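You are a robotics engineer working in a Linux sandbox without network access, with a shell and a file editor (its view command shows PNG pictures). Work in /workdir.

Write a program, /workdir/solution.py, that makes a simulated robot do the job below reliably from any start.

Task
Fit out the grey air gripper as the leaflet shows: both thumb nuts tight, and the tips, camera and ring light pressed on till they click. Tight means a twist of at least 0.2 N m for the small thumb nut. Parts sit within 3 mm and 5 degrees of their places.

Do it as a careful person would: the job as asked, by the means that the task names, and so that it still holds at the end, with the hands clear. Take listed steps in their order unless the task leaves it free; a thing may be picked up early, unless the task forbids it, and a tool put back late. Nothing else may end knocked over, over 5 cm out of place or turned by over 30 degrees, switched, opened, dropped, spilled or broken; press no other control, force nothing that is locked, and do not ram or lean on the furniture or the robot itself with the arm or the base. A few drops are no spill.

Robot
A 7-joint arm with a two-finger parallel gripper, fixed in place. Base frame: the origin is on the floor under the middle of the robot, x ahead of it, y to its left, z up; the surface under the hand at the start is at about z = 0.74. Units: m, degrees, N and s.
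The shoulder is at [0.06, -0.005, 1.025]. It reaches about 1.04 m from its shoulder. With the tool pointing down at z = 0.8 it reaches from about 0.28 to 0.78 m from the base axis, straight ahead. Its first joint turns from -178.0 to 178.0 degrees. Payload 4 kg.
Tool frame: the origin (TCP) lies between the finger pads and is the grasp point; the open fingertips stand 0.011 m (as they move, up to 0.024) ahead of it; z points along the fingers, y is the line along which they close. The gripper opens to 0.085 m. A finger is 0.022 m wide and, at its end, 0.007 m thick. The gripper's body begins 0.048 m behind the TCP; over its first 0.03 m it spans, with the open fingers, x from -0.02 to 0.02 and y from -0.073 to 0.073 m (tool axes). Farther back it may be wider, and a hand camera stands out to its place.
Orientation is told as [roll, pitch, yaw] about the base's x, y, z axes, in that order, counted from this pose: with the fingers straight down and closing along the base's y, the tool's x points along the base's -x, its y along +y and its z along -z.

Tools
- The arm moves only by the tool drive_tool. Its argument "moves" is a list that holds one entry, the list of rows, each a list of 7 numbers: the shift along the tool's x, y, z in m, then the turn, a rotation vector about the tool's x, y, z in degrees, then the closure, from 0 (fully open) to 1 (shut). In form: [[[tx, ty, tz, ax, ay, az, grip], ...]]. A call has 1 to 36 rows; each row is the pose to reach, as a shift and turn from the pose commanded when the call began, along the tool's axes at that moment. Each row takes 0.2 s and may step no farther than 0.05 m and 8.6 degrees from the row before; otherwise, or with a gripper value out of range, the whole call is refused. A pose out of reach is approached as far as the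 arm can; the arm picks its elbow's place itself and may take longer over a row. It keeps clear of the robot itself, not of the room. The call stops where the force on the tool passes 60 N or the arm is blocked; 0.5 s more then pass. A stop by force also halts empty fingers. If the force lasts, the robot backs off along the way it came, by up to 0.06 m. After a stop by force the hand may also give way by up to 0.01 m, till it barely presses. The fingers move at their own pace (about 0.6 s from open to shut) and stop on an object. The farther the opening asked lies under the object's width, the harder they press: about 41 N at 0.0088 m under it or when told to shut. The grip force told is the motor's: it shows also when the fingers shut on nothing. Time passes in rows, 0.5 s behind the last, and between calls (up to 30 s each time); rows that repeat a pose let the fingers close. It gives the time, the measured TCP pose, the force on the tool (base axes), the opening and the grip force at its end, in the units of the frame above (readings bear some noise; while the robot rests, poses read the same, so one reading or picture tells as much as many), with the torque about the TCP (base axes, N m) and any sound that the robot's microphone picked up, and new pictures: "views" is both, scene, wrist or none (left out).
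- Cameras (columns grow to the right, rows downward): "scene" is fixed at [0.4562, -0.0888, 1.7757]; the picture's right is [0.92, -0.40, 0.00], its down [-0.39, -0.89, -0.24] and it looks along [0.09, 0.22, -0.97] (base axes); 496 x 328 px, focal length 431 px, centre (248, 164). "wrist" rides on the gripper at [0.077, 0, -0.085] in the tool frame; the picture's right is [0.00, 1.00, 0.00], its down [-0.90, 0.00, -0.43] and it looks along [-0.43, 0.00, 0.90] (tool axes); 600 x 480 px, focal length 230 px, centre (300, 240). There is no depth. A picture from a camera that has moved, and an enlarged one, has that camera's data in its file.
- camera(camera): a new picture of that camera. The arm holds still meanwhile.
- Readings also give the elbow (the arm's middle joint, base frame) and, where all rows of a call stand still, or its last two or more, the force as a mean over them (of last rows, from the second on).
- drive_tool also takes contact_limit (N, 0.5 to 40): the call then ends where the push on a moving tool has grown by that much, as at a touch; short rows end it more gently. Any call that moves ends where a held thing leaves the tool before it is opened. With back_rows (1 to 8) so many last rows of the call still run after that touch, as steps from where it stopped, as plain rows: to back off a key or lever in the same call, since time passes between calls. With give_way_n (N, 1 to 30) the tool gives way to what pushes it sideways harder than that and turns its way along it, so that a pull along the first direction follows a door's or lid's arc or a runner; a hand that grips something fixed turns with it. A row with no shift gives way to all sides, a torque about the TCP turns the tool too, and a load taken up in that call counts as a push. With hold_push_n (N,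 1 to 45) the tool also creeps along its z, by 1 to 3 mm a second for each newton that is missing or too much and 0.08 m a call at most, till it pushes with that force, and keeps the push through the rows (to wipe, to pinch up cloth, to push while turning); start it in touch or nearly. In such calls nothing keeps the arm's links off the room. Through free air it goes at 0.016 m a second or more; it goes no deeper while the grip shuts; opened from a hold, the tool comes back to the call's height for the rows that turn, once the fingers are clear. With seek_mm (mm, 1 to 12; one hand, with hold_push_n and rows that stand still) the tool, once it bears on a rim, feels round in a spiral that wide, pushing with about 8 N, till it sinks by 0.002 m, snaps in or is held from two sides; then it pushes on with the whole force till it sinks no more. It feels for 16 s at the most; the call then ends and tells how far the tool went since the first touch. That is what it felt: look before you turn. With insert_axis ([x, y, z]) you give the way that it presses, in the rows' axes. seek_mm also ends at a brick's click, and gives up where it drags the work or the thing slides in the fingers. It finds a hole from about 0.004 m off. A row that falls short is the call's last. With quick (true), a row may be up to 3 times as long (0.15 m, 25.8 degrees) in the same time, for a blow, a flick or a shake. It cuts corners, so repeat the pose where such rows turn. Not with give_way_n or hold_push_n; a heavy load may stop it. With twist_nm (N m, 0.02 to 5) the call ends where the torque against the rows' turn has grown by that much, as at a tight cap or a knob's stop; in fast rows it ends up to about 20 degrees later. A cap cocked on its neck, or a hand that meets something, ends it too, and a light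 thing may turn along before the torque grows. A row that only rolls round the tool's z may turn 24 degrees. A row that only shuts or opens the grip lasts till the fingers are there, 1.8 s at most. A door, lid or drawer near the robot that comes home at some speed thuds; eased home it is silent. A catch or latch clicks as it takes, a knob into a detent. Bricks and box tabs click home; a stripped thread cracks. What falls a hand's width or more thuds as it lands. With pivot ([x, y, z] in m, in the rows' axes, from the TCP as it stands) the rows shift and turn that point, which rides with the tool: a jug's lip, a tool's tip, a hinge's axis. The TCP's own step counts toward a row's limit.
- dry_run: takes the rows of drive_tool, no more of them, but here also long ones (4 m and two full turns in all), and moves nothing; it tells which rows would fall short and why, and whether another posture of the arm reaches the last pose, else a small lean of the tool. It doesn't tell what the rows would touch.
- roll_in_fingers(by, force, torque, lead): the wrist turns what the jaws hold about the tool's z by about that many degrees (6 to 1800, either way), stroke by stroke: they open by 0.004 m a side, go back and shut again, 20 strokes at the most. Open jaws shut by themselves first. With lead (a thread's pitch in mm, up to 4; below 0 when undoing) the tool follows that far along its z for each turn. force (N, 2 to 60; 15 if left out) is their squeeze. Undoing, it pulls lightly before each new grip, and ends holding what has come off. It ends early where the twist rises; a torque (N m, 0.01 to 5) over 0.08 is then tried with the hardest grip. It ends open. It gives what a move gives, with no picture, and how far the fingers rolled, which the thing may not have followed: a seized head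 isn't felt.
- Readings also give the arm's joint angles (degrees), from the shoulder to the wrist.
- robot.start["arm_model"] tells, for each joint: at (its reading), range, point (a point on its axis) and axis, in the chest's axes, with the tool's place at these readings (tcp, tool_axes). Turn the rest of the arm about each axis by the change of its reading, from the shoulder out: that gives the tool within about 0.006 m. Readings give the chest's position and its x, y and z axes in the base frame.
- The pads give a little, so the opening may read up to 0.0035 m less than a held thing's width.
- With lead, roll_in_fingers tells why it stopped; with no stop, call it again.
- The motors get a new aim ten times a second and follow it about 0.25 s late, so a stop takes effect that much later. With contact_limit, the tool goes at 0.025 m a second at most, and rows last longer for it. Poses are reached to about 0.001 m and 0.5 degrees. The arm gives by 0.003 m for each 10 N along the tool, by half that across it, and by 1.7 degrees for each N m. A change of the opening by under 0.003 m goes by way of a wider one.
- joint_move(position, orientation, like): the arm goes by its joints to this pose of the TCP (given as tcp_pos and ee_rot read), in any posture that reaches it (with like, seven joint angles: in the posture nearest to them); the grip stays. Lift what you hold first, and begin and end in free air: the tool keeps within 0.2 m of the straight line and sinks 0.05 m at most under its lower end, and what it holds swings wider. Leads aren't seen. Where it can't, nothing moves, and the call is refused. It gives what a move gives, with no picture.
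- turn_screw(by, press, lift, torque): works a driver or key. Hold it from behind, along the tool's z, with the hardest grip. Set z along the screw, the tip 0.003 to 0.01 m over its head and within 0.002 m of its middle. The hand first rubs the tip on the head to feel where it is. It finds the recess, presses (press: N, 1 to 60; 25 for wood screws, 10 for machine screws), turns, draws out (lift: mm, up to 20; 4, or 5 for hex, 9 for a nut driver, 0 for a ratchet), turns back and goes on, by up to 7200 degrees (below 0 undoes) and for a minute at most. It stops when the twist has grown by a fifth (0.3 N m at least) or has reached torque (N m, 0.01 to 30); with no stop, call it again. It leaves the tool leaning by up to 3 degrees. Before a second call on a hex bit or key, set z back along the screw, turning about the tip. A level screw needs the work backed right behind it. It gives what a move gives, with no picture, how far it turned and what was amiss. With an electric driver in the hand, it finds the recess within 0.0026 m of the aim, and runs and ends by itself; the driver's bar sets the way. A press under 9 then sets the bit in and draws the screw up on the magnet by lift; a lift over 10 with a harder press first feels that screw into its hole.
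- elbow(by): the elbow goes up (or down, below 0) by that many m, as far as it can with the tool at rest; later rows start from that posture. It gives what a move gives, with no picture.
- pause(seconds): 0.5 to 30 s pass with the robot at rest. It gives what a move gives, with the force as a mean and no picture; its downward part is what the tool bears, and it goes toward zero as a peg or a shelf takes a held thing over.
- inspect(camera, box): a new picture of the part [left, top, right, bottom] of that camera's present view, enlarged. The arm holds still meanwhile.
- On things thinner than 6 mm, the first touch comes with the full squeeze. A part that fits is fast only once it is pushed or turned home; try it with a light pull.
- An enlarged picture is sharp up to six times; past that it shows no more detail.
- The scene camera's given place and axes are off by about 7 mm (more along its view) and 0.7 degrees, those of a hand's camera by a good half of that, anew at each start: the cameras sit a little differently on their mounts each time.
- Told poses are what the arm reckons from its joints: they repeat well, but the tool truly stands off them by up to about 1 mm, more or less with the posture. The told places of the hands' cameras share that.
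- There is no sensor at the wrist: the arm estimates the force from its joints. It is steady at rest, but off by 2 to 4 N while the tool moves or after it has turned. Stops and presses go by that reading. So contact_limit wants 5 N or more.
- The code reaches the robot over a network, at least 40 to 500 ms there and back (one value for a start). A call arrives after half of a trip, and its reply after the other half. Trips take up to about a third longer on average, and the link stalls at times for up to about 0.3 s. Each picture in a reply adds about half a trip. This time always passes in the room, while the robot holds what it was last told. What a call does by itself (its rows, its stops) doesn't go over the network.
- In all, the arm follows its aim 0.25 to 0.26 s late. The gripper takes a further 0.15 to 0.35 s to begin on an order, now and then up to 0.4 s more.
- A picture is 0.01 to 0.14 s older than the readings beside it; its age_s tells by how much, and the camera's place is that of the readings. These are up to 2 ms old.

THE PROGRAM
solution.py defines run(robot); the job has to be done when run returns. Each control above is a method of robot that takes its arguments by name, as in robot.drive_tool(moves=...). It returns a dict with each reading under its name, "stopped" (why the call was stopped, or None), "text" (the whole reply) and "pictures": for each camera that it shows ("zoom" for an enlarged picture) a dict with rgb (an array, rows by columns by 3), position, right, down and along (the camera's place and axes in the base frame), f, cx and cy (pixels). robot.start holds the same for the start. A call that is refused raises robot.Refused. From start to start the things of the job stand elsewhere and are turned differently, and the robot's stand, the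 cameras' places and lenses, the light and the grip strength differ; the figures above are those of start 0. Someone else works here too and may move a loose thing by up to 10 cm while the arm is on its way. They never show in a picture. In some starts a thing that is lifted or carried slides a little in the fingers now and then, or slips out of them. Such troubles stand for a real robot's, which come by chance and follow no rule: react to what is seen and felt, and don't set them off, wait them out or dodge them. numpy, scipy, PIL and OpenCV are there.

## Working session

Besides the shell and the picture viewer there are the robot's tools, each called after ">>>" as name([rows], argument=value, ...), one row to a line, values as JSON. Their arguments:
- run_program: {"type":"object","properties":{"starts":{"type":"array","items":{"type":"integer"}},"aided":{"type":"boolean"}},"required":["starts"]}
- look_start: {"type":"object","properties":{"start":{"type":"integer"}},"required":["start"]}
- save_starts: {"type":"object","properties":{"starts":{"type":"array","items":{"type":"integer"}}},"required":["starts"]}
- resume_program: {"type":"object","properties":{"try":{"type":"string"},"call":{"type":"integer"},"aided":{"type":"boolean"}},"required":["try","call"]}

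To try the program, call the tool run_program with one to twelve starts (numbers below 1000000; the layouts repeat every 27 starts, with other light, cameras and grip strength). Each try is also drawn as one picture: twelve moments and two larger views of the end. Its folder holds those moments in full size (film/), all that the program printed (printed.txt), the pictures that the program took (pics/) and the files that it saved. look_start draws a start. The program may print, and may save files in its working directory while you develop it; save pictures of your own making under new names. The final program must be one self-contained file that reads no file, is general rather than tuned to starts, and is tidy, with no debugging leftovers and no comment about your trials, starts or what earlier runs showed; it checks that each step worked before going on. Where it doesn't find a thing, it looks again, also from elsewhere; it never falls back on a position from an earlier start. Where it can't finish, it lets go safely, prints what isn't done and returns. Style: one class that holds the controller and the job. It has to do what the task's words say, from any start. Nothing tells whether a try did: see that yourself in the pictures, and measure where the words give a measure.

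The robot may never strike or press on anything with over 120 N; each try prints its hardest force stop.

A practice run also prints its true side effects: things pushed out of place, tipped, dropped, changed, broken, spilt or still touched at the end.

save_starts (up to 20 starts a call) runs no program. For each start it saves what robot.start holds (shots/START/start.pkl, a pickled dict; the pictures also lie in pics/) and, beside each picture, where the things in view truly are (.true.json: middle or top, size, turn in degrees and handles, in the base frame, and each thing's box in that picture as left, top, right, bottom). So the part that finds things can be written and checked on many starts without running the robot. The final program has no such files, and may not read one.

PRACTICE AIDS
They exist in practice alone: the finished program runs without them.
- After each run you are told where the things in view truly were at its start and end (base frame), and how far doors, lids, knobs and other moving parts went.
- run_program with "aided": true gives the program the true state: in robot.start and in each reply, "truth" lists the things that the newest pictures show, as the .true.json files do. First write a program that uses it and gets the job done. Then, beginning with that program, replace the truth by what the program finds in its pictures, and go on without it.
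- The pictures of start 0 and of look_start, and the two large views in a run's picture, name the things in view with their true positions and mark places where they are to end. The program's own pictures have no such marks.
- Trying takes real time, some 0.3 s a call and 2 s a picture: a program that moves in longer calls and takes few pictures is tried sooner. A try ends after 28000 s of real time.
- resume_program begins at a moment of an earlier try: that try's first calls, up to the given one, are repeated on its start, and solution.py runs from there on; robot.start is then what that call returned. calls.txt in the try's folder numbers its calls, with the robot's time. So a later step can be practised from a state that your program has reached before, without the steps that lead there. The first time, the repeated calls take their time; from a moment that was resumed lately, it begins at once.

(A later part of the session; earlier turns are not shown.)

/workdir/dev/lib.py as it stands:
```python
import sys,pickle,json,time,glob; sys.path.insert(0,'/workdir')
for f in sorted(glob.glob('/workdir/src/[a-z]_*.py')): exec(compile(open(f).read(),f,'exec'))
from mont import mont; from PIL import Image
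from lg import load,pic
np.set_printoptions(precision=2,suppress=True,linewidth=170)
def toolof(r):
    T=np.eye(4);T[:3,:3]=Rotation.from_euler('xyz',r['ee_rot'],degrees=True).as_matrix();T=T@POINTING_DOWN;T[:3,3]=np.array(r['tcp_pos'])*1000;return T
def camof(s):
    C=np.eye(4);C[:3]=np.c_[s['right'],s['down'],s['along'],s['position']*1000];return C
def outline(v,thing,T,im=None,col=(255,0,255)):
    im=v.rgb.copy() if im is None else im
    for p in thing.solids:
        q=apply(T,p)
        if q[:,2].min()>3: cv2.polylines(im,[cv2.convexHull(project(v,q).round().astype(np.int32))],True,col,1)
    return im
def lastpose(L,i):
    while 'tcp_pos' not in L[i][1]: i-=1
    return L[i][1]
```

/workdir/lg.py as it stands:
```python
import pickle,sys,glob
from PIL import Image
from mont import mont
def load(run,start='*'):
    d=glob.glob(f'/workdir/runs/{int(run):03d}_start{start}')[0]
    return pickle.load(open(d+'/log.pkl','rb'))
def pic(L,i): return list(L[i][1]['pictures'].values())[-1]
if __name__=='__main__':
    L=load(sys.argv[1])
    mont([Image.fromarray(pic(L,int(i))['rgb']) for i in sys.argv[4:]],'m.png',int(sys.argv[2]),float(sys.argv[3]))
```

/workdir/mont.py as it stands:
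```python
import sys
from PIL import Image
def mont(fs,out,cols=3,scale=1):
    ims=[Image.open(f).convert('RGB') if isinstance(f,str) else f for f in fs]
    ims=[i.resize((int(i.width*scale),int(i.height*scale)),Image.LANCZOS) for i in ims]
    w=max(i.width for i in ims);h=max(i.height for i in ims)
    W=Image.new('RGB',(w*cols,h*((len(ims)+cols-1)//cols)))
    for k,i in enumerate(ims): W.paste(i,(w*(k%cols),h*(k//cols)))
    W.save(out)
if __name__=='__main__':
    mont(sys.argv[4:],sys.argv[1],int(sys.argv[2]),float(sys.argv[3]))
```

View /workdir/start0/pics/000_scene.png

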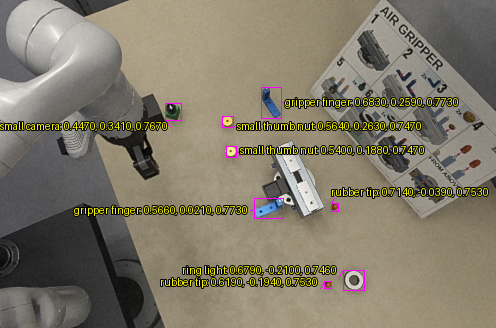

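View /workdir/start0/pics/000_wrist.png

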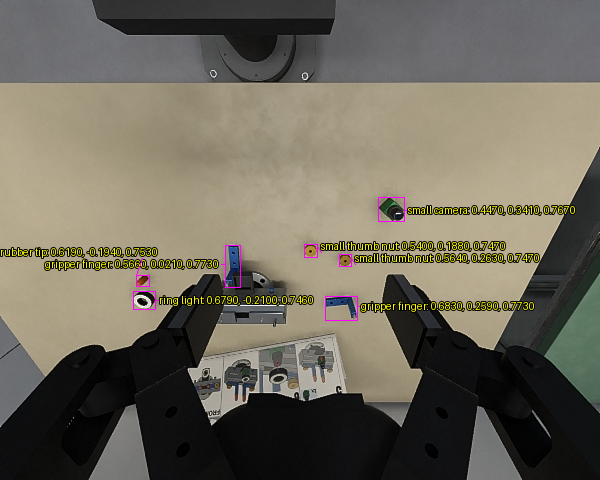

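```bash
cd /workdir && cat dev/base.py dev/e4.py dev/e5.py dev/e7.py; cat dev/t_body.py; cat shots/0/*.true.json | head -80; ls shots/0 shots/0/*
```

```text
import numpy as np, pickle, json
from scipy.spatial.transform import Rotation as Rot
DOWN = np.diag([-1.0, 1.0, -1.0])
def rotz(a): return Rot.from_euler('z', a, degrees=True).as_matrix()
def ori(r,p,y): return Rot.from_euler('xyz',[r,p,y],degrees=True).as_matrix()@DOWN
class B:
    def __init__(s, robot):
        s.r=robot; s.grip=0.0; s.log=[]; s.n=0; s.take(robot.start,'start')
    def take(s,rep,name):
        if 'tcp_pos' in rep:
            s.rep=rep; s.p=np.array(rep['tcp_pos']); s.R=ori(*rep['ee_rot'])
        s.log.append((name,rep))
        return rep
    def call(s,name,**k):
        s.n+=1
        return s.take(getattr(s.r,name)(**k),name)
    def show(s,tag=''):
        r=s.rep
        extra=[l for l in r['text'].split('\n') if not l.startswith(('time','tcp_pos','ee_rot','force:','ft_t','grip_w','gripper_f','joint ang','elbow','chest'))]
        print(s.n,tag,'t',r['time'],r['tcp_pos'],r['ee_rot'],'F',r['force'],'T',r['ft_torque'],'w',r['grip_width'],r['gripper_force'],[e[:110] for e in extra])
    def move(s,p,R=None,grip=None,step=0.03,turn=8.0,hold=1,**k):
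        R=s.R if R is None else R
        if grip is not None: s.grip=grip
        while True:
            d=s.R.T@(np.array(p)-s.p); a=Rot.from_matrix(s.R.T@R).as_rotvec(degrees=True)
            n=int(max(1,np.ceil(np.linalg.norm(d)/step),np.ceil(np.linalg.norm(a)/turn)))
            rows=[[*map(float,d*i/n),*map(float,a*i/n),s.grip] for i in range(1,n+1)]
            rows+=[rows[-1]]*hold
            rep=s.call('drive_tool',moves=[rows[:36]],**k)
            if n<=36 or rep['stopped']: return rep
    def still(s,n=2,grip=None,**k):
        if grip is not None: s.grip=grip
        return s.call('drive_tool',moves=[[[0,0,0,0,0,0,s.grip]]*n],**k)
    def look(s,c='wrist'):
        return s.call('camera',camera=c)['pictures'][c]
    def zoom(s,P,mag,c='wrist'):
        if c=='wrist':
            q=s.R.T@(np.array(P)-s.p)-[0.077,0,-0.085]
            q=np.array([[0,1,0],[-.9026,0,-.4305],[-.4305,0,.9026]])@q
            u,v=300+230*q[0]/q[2],240+230*q[1]/q[2]; W,H=600,480
        else:
            w=s.log[0][1]['pictures'].get('scene') or s.scene
            q=np.array([w['right'],w['down'],w['along']])@(np.array(P)-w['position'])
            u,v=w['cx']+w['f']*q[0]/q[2],w['cy']+w['f']*q[1]/q[2]; W,H=496,328
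        a,b=W/mag/2,H/mag/2
        u=np.clip(u,a,W-a);v=np.clip(v,b,H-b)
        return s.call('inspect',camera=c,box=[int(round(x)) for x in(u-a,v-b,u+a,v+b)])['pictures']['zoom']
    def save(s):
        pickle.dump(s.log,open('log.pkl','wb'))
    def jm(s,p,R):
        p=np.array(p); w=p-R[:,2]*0.31
        az=np.degrees(np.arctan2(w[1],w[0]-0.06))
        e=Rot.from_matrix(R@DOWN).as_euler('xyz',degrees=True)
        like=[az,45,0,70,0,65,(e[2]-az)%360-180]
        try:
            s.call('joint_move',position=[float(x) for x in p],orientation=[float(x) for x in e],like=[float(x) for x in like])
        except s.r.Refused as ex:
            s.n-=1; print('refused',ex); return False
        return True
    def brief(s,tag=''):
        r=s.rep
        extra=[l for l in r['text'].split('\n') if not l.startswith(('time','tcp_pos','ee_rot','force:','ft_t','grip_w','gripper_f','joint','elbow','chest','mean f'))]
        print(s.n,tag,'t',r['time'],r['tcp_pos'],r['ee_rot'],'F',r['force'],'T',r['ft_torque'],'w',r['grip_width'],r['gripper_force'],[e[:110] for e in extra])
def tipz(w): return (11+np.sqrt(57.5**2-(37+w/2-42.7)**2)-44)/1000
class C(B):
    """tracks the commanded pose"""
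    def __init__(s,robot):
        B.__init__(s,robot); s.cp,s.cR=s.p.copy(),s.R.copy()
    def move(s,p,R=None,grip=None,step=0.04,turn=8.0,hold=0,**k):
        R=s.cR if R is None else R; p=np.array(p,float)
        if grip is not None: s.grip=grip
        d=s.cR.T@(p-s.cp); a=Rot.from_matrix(s.cR.T@R).as_rotvec(degrees=True)
        n=int(max(1,np.ceil(np.linalg.norm(d)/step),np.ceil(np.linalg.norm(a)/turn)))
        rows=[[*map(float,d*i/n),*map(float,a*i/n),s.grip] for i in range(1,n+1)]
        rep=s.call('drive_tool',moves=[rows+[rows[-1]]*hold],**k)
        if rep['stopped'] and np.linalg.norm(d)>1e-4:
            u=(p-s.cp)/np.linalg.norm(d); s.cp=s.cp+u*((s.p-s.cp)@u)
        else: s.cp,s.cR=p,R
        return rep
def run(robot):
    b=B(robot); b.grip=0.55
    P=np.array([0.65,-0.016,0.8795])
    for k in range(4):
        b.move(P,ori(0,0,145),turn=8); 
        b.call('roll_in_fingers',by=110,lead=1.0,torque=0.35); b.brief('roll'); P[2]=b.p[2]
        b.zoom(b.p+b.R@[0.0,0,0.03],4); print([(t['centre'],t['yaw'],t['foot_top_z']) for t in b.log[-1][1]['truth'] if 'nut' in t['name']])
    for k in range(9):
        b.move(P,ori(0,0,145),turn=8,grip=0.58); b.still(1,1.0)
        rows=[[0,0,0.000305*i/8,0,0,110*i/8,1.0] for i in range(1,9)]
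        b.call('drive_tool',moves=[rows],twist_nm=0.35); b.brief('own'); P[2]-=0.000305
        b.still(1,0.58)
        if k%3==2: b.zoom(b.p+b.R@[0.0,0,0.03],4); print([(t['centre'],t['yaw'],t['foot_top_z']) for t in b.log[-1][1]['truth'] if 'nut' in t['name']])
    b.save()
def run(robot):
    b=C(robot); b.grip=0.6
    def tr(name):
        b.zoom(b.p+b.R@[0.0,0,0.03],3); print([(t['centre'],t['yaw'],t['tilt'],t['foot_top_z']) for t in b.log[-1][1]['truth'] if name in t['name']])
    b.move([0.65,-0.016,0.8795],ori(0,0,32))
    for k in range(24):
        z=0.000322
        rows=[[0,0,0,0,0,0,0.6]]+[[0,0,0,0,0,-116*i/5,0.6] for i in range(1,6)]+[[0,0,0,0,0,-116,0.78]]+[[0,0,z*i/5,0,0,-116+116*i/5,0.78] for i in range(1,6)]
        r=b.call('drive_tool',moves=[rows],twist_nm=0.3)
        if k%3==0 or k>16 or r['stopped']: b.brief('stroke')
        if r['stopped'] and k>10: break
    b.call('pause',seconds=0.5); b.brief()
    b.still(1,0.6); b.brief('open'); tr('nut')
    b.cp,b.cR=b.p.copy(),b.R.copy()
    b.move([0.65,-0.016,0.8735],ori(0,0,120)); b.brief()
    b.still(1,1.0); b.brief('shut')
    b.call('drive_tool',moves=[[[0,0,0,0,0,3*i,1.0] for i in range(1,20)]],twist_nm=0.4); b.brief('slow')
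    b.still(1,0.6); b.brief('open'); tr('nut')
    b.call('roll_in_fingers',by=40,lead=1.0,torque=0.4); b.brief('roll'); tr('nut')
    b.cp,b.cR=b.p.copy(),b.R.copy()
    for name,src,yaw,w,tz,dst,seat,depth in [('tip',(0.6188,-0.1937),90,15,0.006,(0.65,0.028),0.150,0.011),('camera',(0.447,0.3413),140.8,29,0.013,(0.588,0.05),0.054,0.010),('ring',(0.6787,-0.21),90,44,0.001,(0.588,0.05),0.094,0.015)]:
        b.move([*b.cp[:2],0.96]); b.move([*src,0.96],ori(0,0,yaw),grip=1-(w+14)/85.2)
        z=0.74+tz+tipz(w)
        b.move([*src,z+0.01]); b.move([*src,z]); b.still(1,1.0); b.brief(name)
        b.move([*src,0.96]); b.move([*dst,0.96],ori(0,0,90 if name=='tip' else 180))
        b.move([*dst,z+seat+depth+0.003]); b.brief(f'seat {z+seat:.4f}'); tr(name)
        b.move([*dst,z+seat-0.003],step=0.0015,contact_limit=6); b.brief('touch')
        for i in range(7):
            b.move(b.cp-[0,0,0.002],step=0.001); b.brief('push')
            if b.rep['force'][2]>33: break
        tr(name)
        b.still(1,1-(w+10)/85.2); b.brief('open'); tr(name)
    b.move([*b.cp[:2],0.96])
    b.save()
def run(robot):
    b=C(robot); b.grip=0.6
    def tr(name):
        b.zoom(b.p+b.R@[0.0,0,0.03],4); print([(t['centre'],t['yaw']) for t in b.log[-1][1]['truth'] if name in t['name']][:1])
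    b.move([0.65,-0.016,0.8765],ori(0,0,34)); b.cp,b.cR=b.p.copy(),b.R.copy()
    b.move([0.65,-0.016,0.8765],ori(0,0,34))
    z=0.000311
    for k in range(6):
        rows=[]
        for j in range(3):
            rows+=[[0,0,j*z,0,0,0,0.61]]+[[0,0,j*z,0,0,-112*i/5,0.61] for i in range(1,6)]+[[0,0,j*z,0,0,-112,0.75]]+[[0,0,z*(j+i/5),0,0,-112+112*i/5,0.75] for i in range(1,6)]
        r=b.call('drive_tool',moves=[rows]); b.brief('3')
    tr('nut')
    for k in range(5):
        b.call('drive_tool',moves=[[[0,0,0,0,0,0,0.61]]+[[0,0,0,0,0,-112*i/5,0.61] for i in range(1,6)]+[[0,0,0,0,0,-112,0.75]]]); b.brief('back')
        b.call('drive_tool',moves=[[[0,0,z*i/5,0,0,112*i/5,0.75] for i in range(1,6)]]); b.brief('light'); tr('nut')
    b.call('drive_tool',moves=[[[0,0,0,0,0,0,0.61]]+[[0,0,0,0,0,-112*i/5,0.61] for i in range(1,6)]])
    b.call('roll_in_fingers',by=50,lead=1.0,torque=0.35); b.brief('roll'); tr('nut')
    b.still(1,1.0); b.brief('shut')
    b.call('drive_tool',moves=[[[0,0,0,0,0,2*i,1.0] for i in range(1,12)]],twist_nm=0.5); b.brief('slow')
    b.still(1,0.61); b.brief('open'); tr('nut')
    b.still(1,1.0)
    for k in range(5):
        b.call('drive_tool',moves=[[[0,0,0,0,0,2*i,1.0] for i in range(1,4)]]); b.brief('force')
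    b.still(1,0.61); b.brief('open'); tr('nut')
    b.save()
import sys,pickle,json,time,glob; sys.path.insert(0,'/workdir')
for f in sorted(glob.glob('/workdir/src/[a-d]_*.py')): exec(open(f).read())
from mont import mont; from PIL import Image
def toolof(r):
    T=np.eye(4);T[:3,:3]=Rotation.from_euler('xyz',r['ee_rot'],degrees=True).as_matrix();T=T@POINTING_DOWN;T[:3,3]=np.array(r['tcp_pos'])*1000;return T
out={};ims=[]
for i in range(20):
    d=pickle.load(open(f'/workdir/shots/{i}/start.pkl','rb'));T=toolof(d)
    s=d['pictures']['scene'];C=np.eye(4);C[:3]=np.c_[s['right'],s['down'],s['along'],s['position']*1000]
    H=hand_shape(85)
    vs=make_view(s,C,[(H,inverse(C)@T)]); vw=make_view(d['pictures']['wrist'],T@NOMINAL_MOUNT,[(H,inverse(NOMINAL_MOUNT))])
    t=time.time();sc,B=find_grey_thing([vs,vw],BODY_BULK,(3,52,80),(25,60),(400,0),950,range(0,360,10),170);t=time.time()-t
    TT={}
    for c in ('scene','wrist'):
        for q in json.load(open(f'/workdir/shots/{i}/pics/000_{c}.true.json'))['things']:
            TT.setdefault(tuple(q['centre']),q)
    # scene-camera offset from the true boxes
    off=np.median([np.array(q['centre'])*1000-point_at(vs,np.array(q['box']).reshape(2,2).mean(0)-.5,q['centre'][2]*1000) for q in json.load(open(f'/workdir/shots/{i}/pics/000_scene.true.json'))['things'] if 'box' in q],0)
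    (x,sh),B=max([(fit_edges([(vs,BODY,lambda x:inverse(C)@B@level(x[0],x[1],0,x[2]),())],[10,10,5],[20,12,8,6,4,3]),B) for B in(B,B@level(0,0,0,180),B@level(0,-25,0,180))],key=lambda a:a[0][1][0])
    B2=pose(off)@B@level(x[0],x[1],0,x[2])
    P=[(q['name'].split()[-1],level(*(np.array(q['centre'][:2])*1000),740,q['yaw'])) for q in TT.values()]
    out[i]=(B2,P)
    print(i,f'{sc:.2f} {t:.1f}s',B2[:2,3].round(),round(bearing(B2[:,0])),x.round(),sh.round(2),[(n,*(inverse(B2)@Q)[:2,3].round().astype(int).tolist()) for n,Q in P if distance(BODY_BULK,apply(inverse(B2)@Q,[[0,0,z] for z in(3,52)])).min()<40])
pickle.dump(out,open('/workdir/dev/layouts.pkl','wb'))
shots/0/start.pkl

shots/0:
pics
start.pkl

shots/0/pics:
000_scene.json
000_scene.png
000_scene.true.json
000_wrist.json
000_wrist.png
000_wrist.true.jsoncat: 'shots/0/*.true.json': No such file or directory
```

```bash
cd /workdir && cat dev/dims.py dev/dims_all.py; cat dev/e3.py dev/e6.py; ls runs/005_start0 runs/008_start13; du -sh runs/*
```

```text
import sys; sys.path.insert(0,'/workdir'); sys.path.insert(0,'/workdir/dev')
from lg import *; from base import ori
exec(open('/workdir/src/a_geom.py').read()); exec(open('/workdir/src/c_fit.py').read())
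np.set_printoptions(precision=2,suppress=True,linewidth=150)
Ls={}
def getview(r,i):
    if r not in Ls: Ls[r]=load(r)
    L=Ls[r]; w=pic(L,i)
    while 'tcp_pos' not in L[i][1]: i-=1
    T=np.eye(4);T[:3,:3]=ori(*L[i][1]['ee_rot']);T[:3,3]=np.array(L[i][1]['tcp_pos'])*1000
    return Record(rgb=w['rgb'],smooth=cv2.GaussianBlur(w['rgb'].astype(np.float32),(0,0),0.8),f=w['f'],centre=np.array([w['cx'],w['cy']])-0.5,tool=T,width=L[i][1]['grip_width']*1000)
MOUNT=pose((77,0,-85),(0,-25.5,0))@pose(turn=(0,0,90))
def corners_of(solids,circles): return np.vstack(list(solids)+[turned([(r,z)],x,y) for x,y,z,r,u in circles])
def draw(v,thing,T,screens=(),sc=1):
    im=cv2.resize(v.rgb,None,fx=sc,fy=sc,interpolation=cv2.INTER_CUBIC)
    for u in (project(v,apply(T,thing.points[visible_edges(v,thing,T,screens)]))+0.5)*sc-0.5:
        im[int(round(u[1])),int(round(u[0]))]=(255,0,255)
    return Image.fromarray(im)
def dimfit(items,P,S,reaches):
    """items: (view, builder(P)->(solids,circles), posefn(P)); P values, S spreads"""
    names=list(S); P0={k:(0 if k[0] in '_q' else v) for k,v in P.items()}; P=dict(P); sp=np.array([S[n] for n in names])
    for reach in reaches:
        terms=[];cache={}
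        for v,bf,pf in items:
            if bf not in cache:
                th=shape(*bf(P),spacing=1.0); cache[bf]=(th,[corners_of(*bf({**P,n:P[n]+0.01})) for n in names])
            th,cs=cache[bf]; T=pf(P); idx=visible_edges(v,th,T)
            if len(idx)<8: continue
            rows=th.rows[idx]; ia,ib=rows[:,0].astype(int),rows[:,1].astype(int)
            def pr(c,P): 
                q=apply(pf(P),c[ia]+rows[:,2:3]*(c[ib]-c[ia])); q[:,:2]*=1+P.get('fs',0)/100; q[:,:2]*=1+P.get('k1',0)/100*(q[:,:2]**2).sum(1,keepdims=True)/q[:,2:]**2; return project(v,q)
            px=pr(th.corners,P); al=project(v,apply(T,th.points[idx]+0.1*th.tangents[idx]))-project(v,apply(T,th.points[idx]))
            nr=al[:,::-1]*(1,-1)/length(al)[:,None]; sc=v.f/np.median(apply(T,th.points[idx])[:,2])
            J=np.stack([((pr(c,{**P,n:P[n]+0.01})-px)*nr).sum(1)/0.01 for n,c in zip(names,cs)],1)
            w=int(max(3,reach*sc)); terms.append((J,*edge_offsets(v,px,nr,w),w,sc))
        x=np.array([P[n]-P0[n] for n in names]); ch=0*x
        for nw in (.6,.5,.4,.3,.25):
            N=np.diag(sp**-2.);r=-x/sp**2;sh=[]
            for J,o,s,w,sc in terms:
                m=o-(J@ch)[:,None];b=s**2*np.exp(-.5*(m/(nw*w))**2);t=b.sum(1)+1e-12;tr=t/(t+.08)/max(nw*w,.25*sc)**2
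                N+=J.T@(J*tr[:,None]);r+=J.T@(tr*(b*o).sum(1)/t);sh.append((np.abs(m).min(1)<max(1.2,.4*sc)).mean())
            ch=np.linalg.solve(N,r)
        for n,c in zip(names,ch):P[n]+=c
    sd=np.sqrt(np.diag(np.linalg.inv(N)))
    print(' '.join(f'{n}={P[n]:.2f}({s:.2f})' for n,s in zip(names,sd) if not n.startswith('_'))); print(np.array(sh))
    return P
def mount(P): return pose((P['mx'],P['my'],P['mz']))@MOUNT@pose(turn=(P['ma'],P['mb'],P['mc']))
def pads(P): return [block((-P['pw'],P['pw']),(s*P['pi'],s*P['po']),(P["pb"],P["pz"])) for s in(1,-1)],[]
from dims import *
import dims
src=open('dims_body.py').read()
exec(src[:src.index('ids=')])
P=pickle.load(open('Pbody.pkl','rb')); P={k:v for k,v in P.items() if k[0]!='_'}; P['fs']=P['k1']=0
def screws(am,q):
    T=np.eye(4);out=[]
    for a0,pt,ax,qi in zip(am['at'],am['point'],am['axis'],q):
        pt=np.array(pt)*1000+[0,0,1025];ax=np.array(ax)
        out.append((apply(T,pt),T[:3,:3]@ax))
        T=T@pose(pt,ax*(qi-a0))@pose(-pt)
    return out,apply(T,np.array(am['tcp'])*1000+[0,0,1025])
def finger(P):
    g=Record(**P)
    return [block((-g.fl,g.fl),(-g.fw,g.fw),(0,g.ft)),block((g.u0,g.u1),(-g.uw,g.uw),(g.ft,g.uh)),turned([(g.pr,g.uh),(g.pr,g.ph-g.pc),(g.pt,g.ph)],g.px)],[(g.h1,0,g.ft,g.r1,1),(g.h2,0,g.ft,g.r2,1)]
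def nut(P):
    g=Record(**P)
    return [turned([(g.nc,0),(g.nc,g.n0)]),turned([(g.nt,g.n0),(g.nr,g.n0+.8),(g.nr,g.nh-.8),(g.nt,g.nh)])],[(0,0,g.nh,g.nb,1)]
def tip(P):
    g=Record(**P)
    return [turned([(g.tr,0),(g.tr,g.t0),(g.tt,g.th)])],[]
def cam(P):
    g=Record(**P)
    return [block((-g.cw,g.cw),(-g.cw,g.cw),(0,g.c0)),turned([(g.cr,g.c0),(g.cr,g.c1)]),turned([(g.cl,g.c1),(g.cl,g.c2-g.cc),(g.ct,g.c2)])],[]
def ring(P):
    g=Record(**P)
    return [turned([(g.rr,0),(g.rr,g.rh)])],[(0,0,g.rz,g.ro,1),(0,0,g.rz,g.ri,1),(0,0,g.rh,g.rb,1)]
D2=dict(fl=32,fw=10,ft=6,u0=-32,u1=-18,uw=7,uh=56,pr=3,ph=66,pc=2,pt=2,px=-25,h1=-8,r1=3,h2=17.5,r2=3.6,nc=8,n0=5,nt=12.2,nr=13,nh=15,nb=3.3,tr=7.5,t0=18,tt=4.5,th=26,cw=14.5,c0=29,cr=12.5,c1=40,cl=10,c2=55,cc=2,ct=8,rr=22,rh=12,rz=13,ro=20.5,ri=12,rb=10.3)
D2.update(ft=8,u1=-20.5,uw=8,uh=55,px=-26,h2=18,rr=22,rh=11.5,nc=9,rb=10.2,cr=13,c0=30,ct=9,cc=2.6);P.update(D2);P.update(D);P.update(pb=-26.5,pz=10.5)
objs={'F':(finger,(683,259,-82),[21,25,50,54]),'G':(finger,(566,21,177),[3,14]),'N':(nut,(564,263,0),[29,33]),'C':(cam,(447,341,51),[37,41,45]),'T':(tip,(619,-194,0),[68,72]),'R':(ring,(679,-210,0),[76,80])}
for i in range(7):P[f'q{i}']=0
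def mk(r,i):
    v=getview(r,i);L=dims.Ls[r]
    while 'tcp_pos' not in L[i][1]: i-=1
    v.sc,tcp=screws(L[0][1]['arm_model'],L[i][1]['joint angles']); v.key=f'_{r}_{i}'
    for a in 'xyzabc':P[v.key+a]=0
    v.W=np.array([ax for pt,ax in v.sc]);v.V=np.array([np.cross(np.radians(ax),v.tool[:3,3]-pt) for pt,ax in v.sc])
    return v
def cw(P,v):
    q=np.array([P[f'q{i}'] for i in range(7)]); T=pose(turn=q@v.W+[P[v.key+a] for a in 'abc'])@v.tool; T[:3,3]=v.tool[:3,3]+q@v.V+[P[v.key+a] for a in 'xyz']
    return inverse(T@mount(P))
ids=[(3,5),(3,6),(3,7),(3,8),(3,11),(3,14),(3,29),(3,30),(3,32),(3,35),(3,38),(3,41),(3,44)]+[(4,i) for i in(3,5,7,10,14,18,57,60,64)]
items=[(v,body,lambda P,v=v:cw(P,v)@level(P['x'],P['y'],740,P['yaw'])) for v in [mk(*i) for i in ids]]
nb=len(items);S={}
for k,(bf,xy,ii) in objs.items():
    P[k+'x'],P[k+'y'],P[k+'a']=xy; S.update({k+'x':.3,k+'y':.3})
    if k in 'FGC':S[k+'a']=.3
    items+=[(v,bf,lambda P,v=v,k=k:cw(P,v)@level(P[k+'x'],P[k+'y'],740,P[k+'a'])) for v in [mk(4,i) for i in ii]]
items+=[(items[i][0],pads,lambda P:inverse(mount(P))) for i in(16,17,21,nb+1,nb+2)]
S.update(dict(x=5,y=5,yaw=2,mx=4,my=4,mz=4,ma=1,mb=1,mc=1))
S.update({k:(.3 if k[-1] in 'xyz' else .04) for k in P if k[0]=='_'});S.update({f'q{i}':.1 for i in range(7)})
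P=dimfit(items[:-5],P,S,[3,2,1])
S.update({k:5 for k in list(D)+list(D2)});S.update(pb=1,pw=1,pi=1,po=1,pz=1)
P=dimfit(items,P,S,[1,1,1,1,.7,.7,.7,.7])
for k in dict.fromkeys(i[0].key for i in items): print(np.array([P[k+a] for a in 'xyz']),end='')
pickle.dump(P,open('/workdir/dev/Pall.pkl','wb'))
mont([draw(items[i][0],shape(*items[i][1](P),spacing=.7),items[i][2](P)) for i in(nb+1,nb+7,nb+9,nb+12,nb+14,nb+16)],'/workdir/m.png',3,1)
def run(robot):
    b=B(robot)
    b.jm([0.6,0.2,0.98],ori(0,0,97.5)); b.brief()
    for g in (0.2,0.4,0.6,0.8,1.0,0.5):
        b.still(1,g); b.brief(g)
        if g in(0.6,1.0): b.look()
    # finger
    b.move([0.67986,0.28482,0.86],ori(0,0,97.47),hold=2)
    b.move([0.67986,0.28482,0.760+tipz(16)],ori(0,0,97.47),hold=2); b.brief()
    b.still(1,1.0); b.brief('shut'); b.zoom(b.p+b.R@[0.02,0,0.03],2.5)
    b.move([0.67986,0.28482,0.92],ori(0,0,97.47))
    z=0.760+tipz(16)+0.095
    b.move([0.65,0.028,z+0.028],ori(0,0,90),hold=2); b.brief()
    b.move([0.65,0.028,z+0.025],ori(0,0,90),hold=2); b.brief(); b.zoom(b.p+b.R@[0.02,0,0.03],2.5)
    b.move([0.65,0.028,z-0.004],ori(0,0,90),step=0.002,contact_limit=7); b.brief(f'down {z}'); b.zoom(b.p+b.R@[0.02,0,0.03],2.5)
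    b.still(1,0.65); b.brief('open')
    b.move([0.65,0.028,0.96],ori(0,0,90))
    # nut
    b.move([0.5641,0.263,0.95],ori(0,0,90),grip=0.4)
    z=0.746+tipz(26)
    b.move([0.5641,0.263,z+.02],ori(0,0,90),hold=2)
    b.move([0.5641,0.263,z],ori(0,0,90),hold=2); b.still(1,1.0); b.brief('nut')
    b.move([0.5641,0.263,0.96],ori(0,0,90))
    b.move([0.65,-0.016,0.96],ori(0,0,90))
    b.move([0.65,-0.016,z+0.124],ori(0,0,90),hold=2)
    b.move([0.65,-0.016,z+0.121],ori(0,0,90),hold=2); b.brief(); b.zoom(b.p+b.R@[0.0,0,0.03],4)
    b.move([0.65,-0.016,z+0.10],ori(0,0,90),step=0.001,contact_limit=6); b.brief(f'on stud, seat {z+0.103}'); b.zoom(b.p+b.R@[0.0,0,0.03],4)
    b.call('roll_in_fingers',by=40,lead=1.0); b.brief('roll40')
    b.zoom(b.p+b.R@[0.0,0,0.03],4)
    b.save()
def run(robot):
    b=C(robot)
    s=robot.start['pictures']['scene']
    P=s['position']+s['along']*0.62
    for R,gs in ((np.array([[0,0,1],[0,-1,0],[1,0,0]]).T,(0,0.6)),(np.array([[0,-1,0],[0,0,-1],[1,0,0]]).T,(0.6,))):
        if b.n==0:
            b.call('joint_move',position=list(map(float,P+[0.1,0,0])),orientation=[0,60,180],like=[0,0,0,110,0,10,0]); b.cp,b.cR=b.p.copy(),b.R.copy()
        b.move(P+[0.1,0,0],R*1.0); b.show()
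        for g in gs:
            b.still(1,g); b.zoom(P+[0.01,0,0],2.2,'scene'); b.look(); b.zoom(b.p,2.3)
    b.save()
runs/005_start0:
calls.txt
film
film.png
log.pkl
pics
printed.txt
solution.py

runs/008_start13:
calls.txt
film
film.png
log.pkl
pics
printed.txt
solution.py
6.6M	runs/002_start0
47M	runs/003_start0
31M	runs/004_start0
15M	runs/005_start0
12M	runs/006_start0
18M	runs/007_start0
15M	runs/008_start0
15M	runs/008_start13
15M	runs/008_start16
15M	runs/009_start0
```

```bash
cd /workdir && cat shots/0/pics/000_scene.true.json | head -60; cat > /tmp/a.py <<'E'
from dev.lib import *
L=load(8,13)
for i,(n,r) in enumerate(L): print(i,n,list(r.get('pictures',{})),r.get('tcp_pos'),r.get('ee_rot'),r.get('grip_width'))
print({k:v for k,v in L[0][1].items() if k not in('pictures','truth')})
print({k:v for k,v in L[1][1].items() if k not in('pictures','truth')})
E
PYTHONPATH=. python /tmp/a.py; python mont.py m.png 4 1 $(for i in $(seq 0 19); do echo shots/$i/pics/000_scene.png; done)
```

```text
{"time_s": 0.0, "things": [{"name": "gripper finger", "centre": [0.683, 0.259, 0.773], "size": [0.064, 0.02, 0.066], "yaw": -82.0, "tilt": 0, "foot_top_z": [0.74, 0.806], "box": [261, 87, 281, 118]}, {"name": "gripper finger", "centre": [0.566, 0.021, 0.773], "size": [0.064, 0.02, 0.066], "yaw": 177.0, "tilt": 0, "foot_top_z": [0.74, 0.806], "box": [254, 198, 283, 218]}, {"name": "small thumb nut", "centre": [0.564, 0.263, 0.747], "size": [0.026, 0.026, 0.015], "yaw": -162.0, "tilt": 0, "foot_top_z": [0.74, 0.755], "box": [222, 116, 233, 127]}, {"name": "rubber tip", "centre": [0.714, -0.039, 0.753], "size": [0.015, 0.015, 0.026], "yaw": -61.0, "tilt": 0, "foot_top_z": [0.74, 0.766], "box": [331, 203, 338, 211]}, {"name": "small thumb nut", "centre": [0.54, 0.188, 0.747], "size":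 [0.026, 0.026, 0.015], "yaw": -49.0, "tilt": 0, "foot_top_z": [0.74, 0.755], "box": [226, 146, 236, 157]}, {"name": "rubber tip", "centre": [0.619, -0.194, 0.753], "size": [0.015, 0.015, 0.026], "yaw": 126.0, "tilt": 0, "foot_top_z": [0.74, 0.766], "box": [324, 281, 331, 288]}, {"name": "small camera", "centre": [0.447, 0.341, 0.767], "size": [0.029, 0.029, 0.055], "yaw": 51.0, "tilt": 0, "foot_top_z": [0.74, 0.795], "box": [165, 103, 181, 120]}, {"name": "ring light", "centre": [0.679, -0.21, 0.746], "size": [0.044, 0.044, 0.013], "yaw": 17.0, "tilt": 0, "foot_top_z": [0.74, 0.753], "box": [343, 270, 364, 290]}]}Traceback (most recent call last):
  File "/tmp/a.py", line 1, in <module>
    from dev.lib import *
  File "/workdir/dev/lib.py", line 2, in <module>
    for f in sorted(glob.glob('/workdir/src/[a-z]_*.py')): exec(compile(open(f).read(),f,'exec'))
                                                           ~~~~^^^^^^^^^^^^^^^^^^^^^^^^^^^^^^^^^^
  File "/workdir/src/a_geom.py", line 10, in <module>
    import cv2
ModuleNotFoundError: No module named 'cv2'
```

View /workdir/m.png

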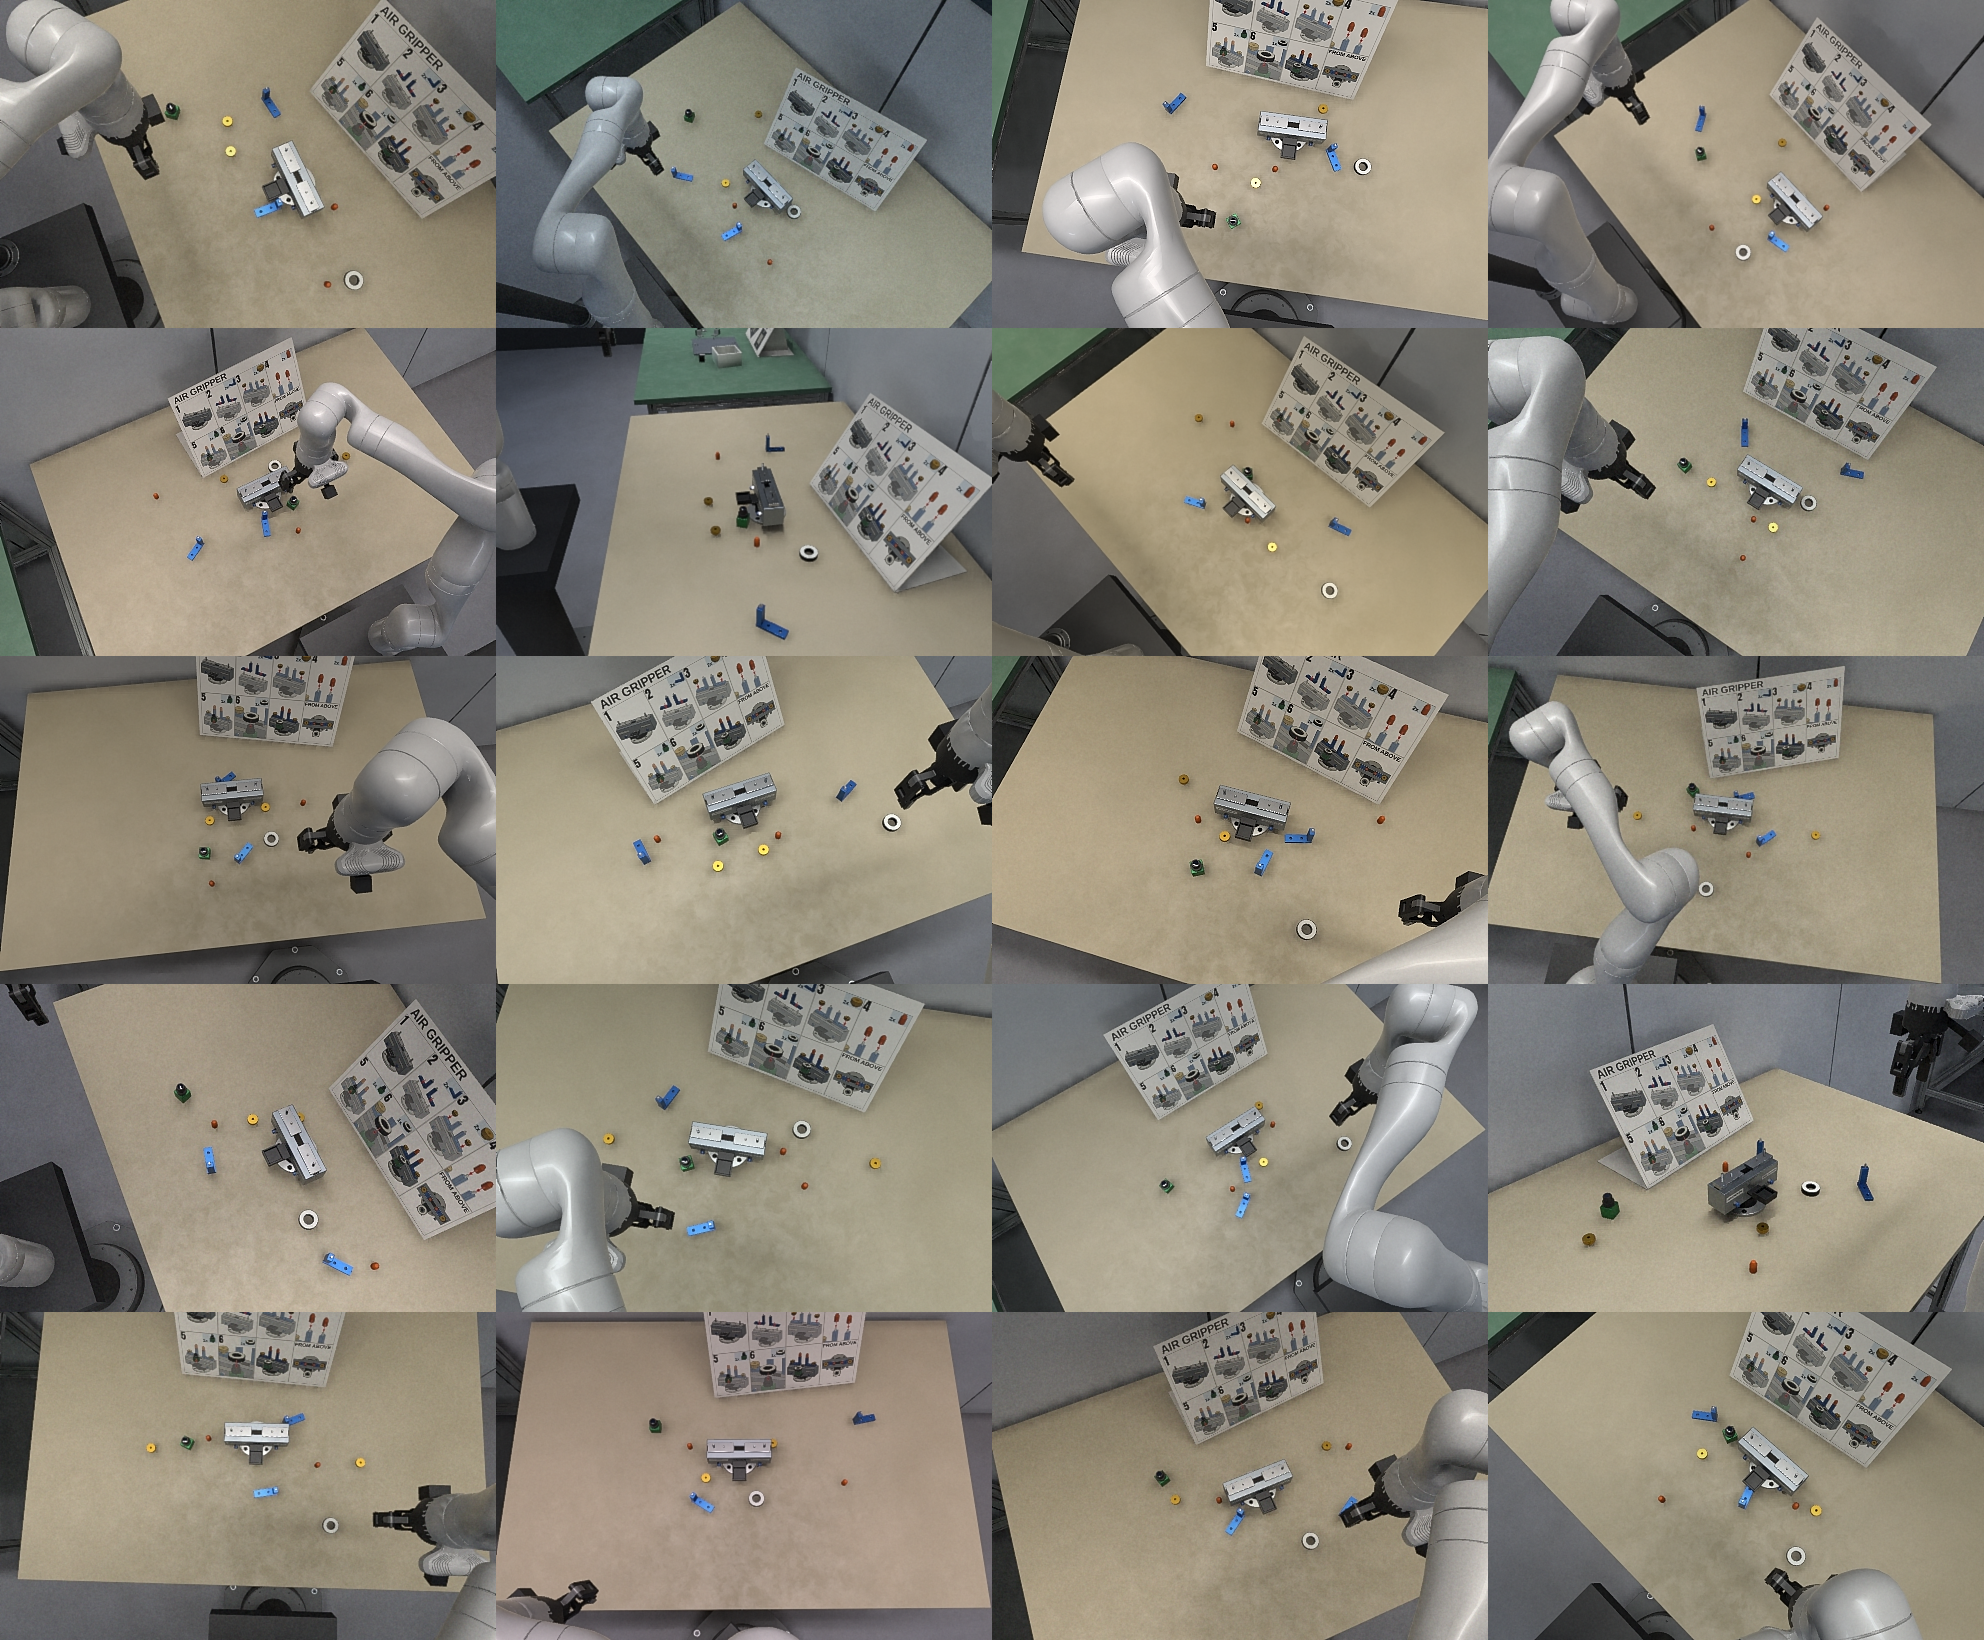

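```bash
cd /workdir/dev && cat > t.py <<'E'
from lib import *
L=load(8,13)
for i,(n,r) in enumerate(L): print(i,n,list(r.get('pictures',{})),r.get('tcp_pos'),r.get('ee_rot'),r.get('grip_width'))
print({k:v for k,v in L[0][1].items() if k not in('pictures','truth','text')})
print({k:v for k,v in L[1][1].items() if k not in('pictures','truth')})
ims=[]
for s in (0,13):
    L=load(8,s)
    ims+=[Image.fromarray(pic(L,i)['rgb']) for i in range(1,len(L)) if L[i][1].get('pictures')]
mont([ims[i] for i in (0,2,3,5,6,7,9+2,9+3,9+6)],'../m.png',3,1)
E
python t.py
```

```text
0 start ['scene', 'wrist'] [0.4337, 0.153, 1.1227] [0.0, -0.1, 0.1] 0.0851
1 joint_move [] [0.6528, -0.0028, 1.1878] [-0.2, 60.0, 179.9] 0.0851
2 drive_tool [] [0.653, -0.0015, 1.1874] [-132.5, 90.0, 47.3] 0.0851
3 drive_tool [] [0.6532, -0.0016, 1.187] [-107.4, 90.0, 72.4] 0.0851
4 inspect ['zoom'] None None None
5 camera ['wrist'] None None None
6 inspect ['zoom'] None None None
7 drive_tool [] [0.6531, -0.0016, 1.187] [-109.3, 90.0, 70.5] 0.0344
8 inspect ['zoom'] None None None
9 camera ['wrist'] None None None
10 inspect ['zoom'] None None None
11 drive_tool [] [0.6529, -0.0019, 1.1874] [-90.1, 0.1, 89.8] 0.0344
12 drive_tool [] [0.6529, -0.0017, 1.1878] [-90.1, 0.3, 89.8] 0.0344
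13 inspect ['zoom'] None None None
14 camera ['wrist'] None None None
15 inspect ['zoom'] None None None
{'stopped': None, 'time': 0.0, 'tcp_pos': [0.4337, 0.153, 1.1227], 'ee_rot': [0.0, -0.1, 0.1], 'force': [0.0, 0.0, 0.0], 'ft_torque': [0.0, 0.0, 0.0], 'grip_width': 0.0851, 'gripper_force': 0.1, 'joint angles': [-5.8, 15.8, -38.6, 77.5, 9.8, 90.0, 148.4], 'elbow': [0.17, -0.018, 1.4309], 'chest position': [-0.0, -0.0, 1.0248], 'chest axes': [[1.0, 0.0004, 0.0], [-0.0004, 1.0, 0.0], [0.0, 0.0, 1.0]], 'arm_model': {'at': [-5.82, 15.8, -38.58, 77.5, 9.79, 89.97, 148.38], 'range': [[-175.0, 175.0], [-126.0, 126.0], [-175.0, 175.0], [2.0, 145.0], [-175.0, 175.0], [-117.0, 117.0], [-175.0, 175.0]], 'point': [[0.06, 0.0, -0.1284], [0.0595, -0.0053, 0.0], [0.1158, -0.0175, 0.2024], [0.1695, -0.018, 0.4059], [0.3436, 0.0969, 0.4071], [0.4336, 0.1526, 0.4072], [0.4337, 0.1528, 0.2397]], 'axis': [[0.0, 0.0, 1.0], [0.1014, 0.9948, 0.0], [-0.2709, 0.0276, -0.9622], [-0.5177, 0.8386, 0.1698], [-0.851, -0.5252, -0.0004], [-0.5252, 0.851, -0.0002], [-0.0009, -0.0003, 1.0]], 'slides': [False, False, False, False, False, False, False], 'tcp': [0.4338, 0.1529, 0.0977], 'tool_axes': [[-1.0, -0.001, -0.0009], [-0.001, 1.0, 0.0003], [0.0009, 0.0003, -1.0]]}}
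{'stopped': None, 'text': 'time: 8.0\ntcp_pos: [0.6528, -0.0028, 1.1878]\nee_rot: [-0.2, 60.0, 179.9]\nforce: [-2.8, -2.7, -5.3]\nft_torque: [0.37, -0.89, 0.38]\ngrip_width: 0.0851\ngripper_force: 0.1\njoint angles: [-1.9, 3.8, -1.3, 105.2, -3.2, 10.9, 3.5]\nelbow: [0.088, -0.006, 1.445]\nchest position: [-0.0, -0.0, 1.0248]\nchest axes: [[1.0, 0.0, 0.0], [0.0, 1.0, 0.0], [0.0, 0.0, 1.0]]', 'time': 8.0, 'tcp_pos': [0.6528, -0.0028, 1.1878], 'ee_rot': [-0.2, 60.0, 179.9], 'force': [-2.8, -2.7, -5.3], 'ft_torque': [0.37, -0.89, 0.38], 'grip_width': 0.0851, 'gripper_force': 0.1, 'joint angles': [-1.9, 3.8, -1.3, 105.2, -3.2, 10.9, 3.5], 'elbow': [0.088, -0.006, 1.445], 'chest position': [-0.0, -0.0, 1.0248], 'chest axes': [[1.0, 0.0, 0.0], [0.0, 1.0, 0.0], [0.0, 0.0, 1.0]]}
```

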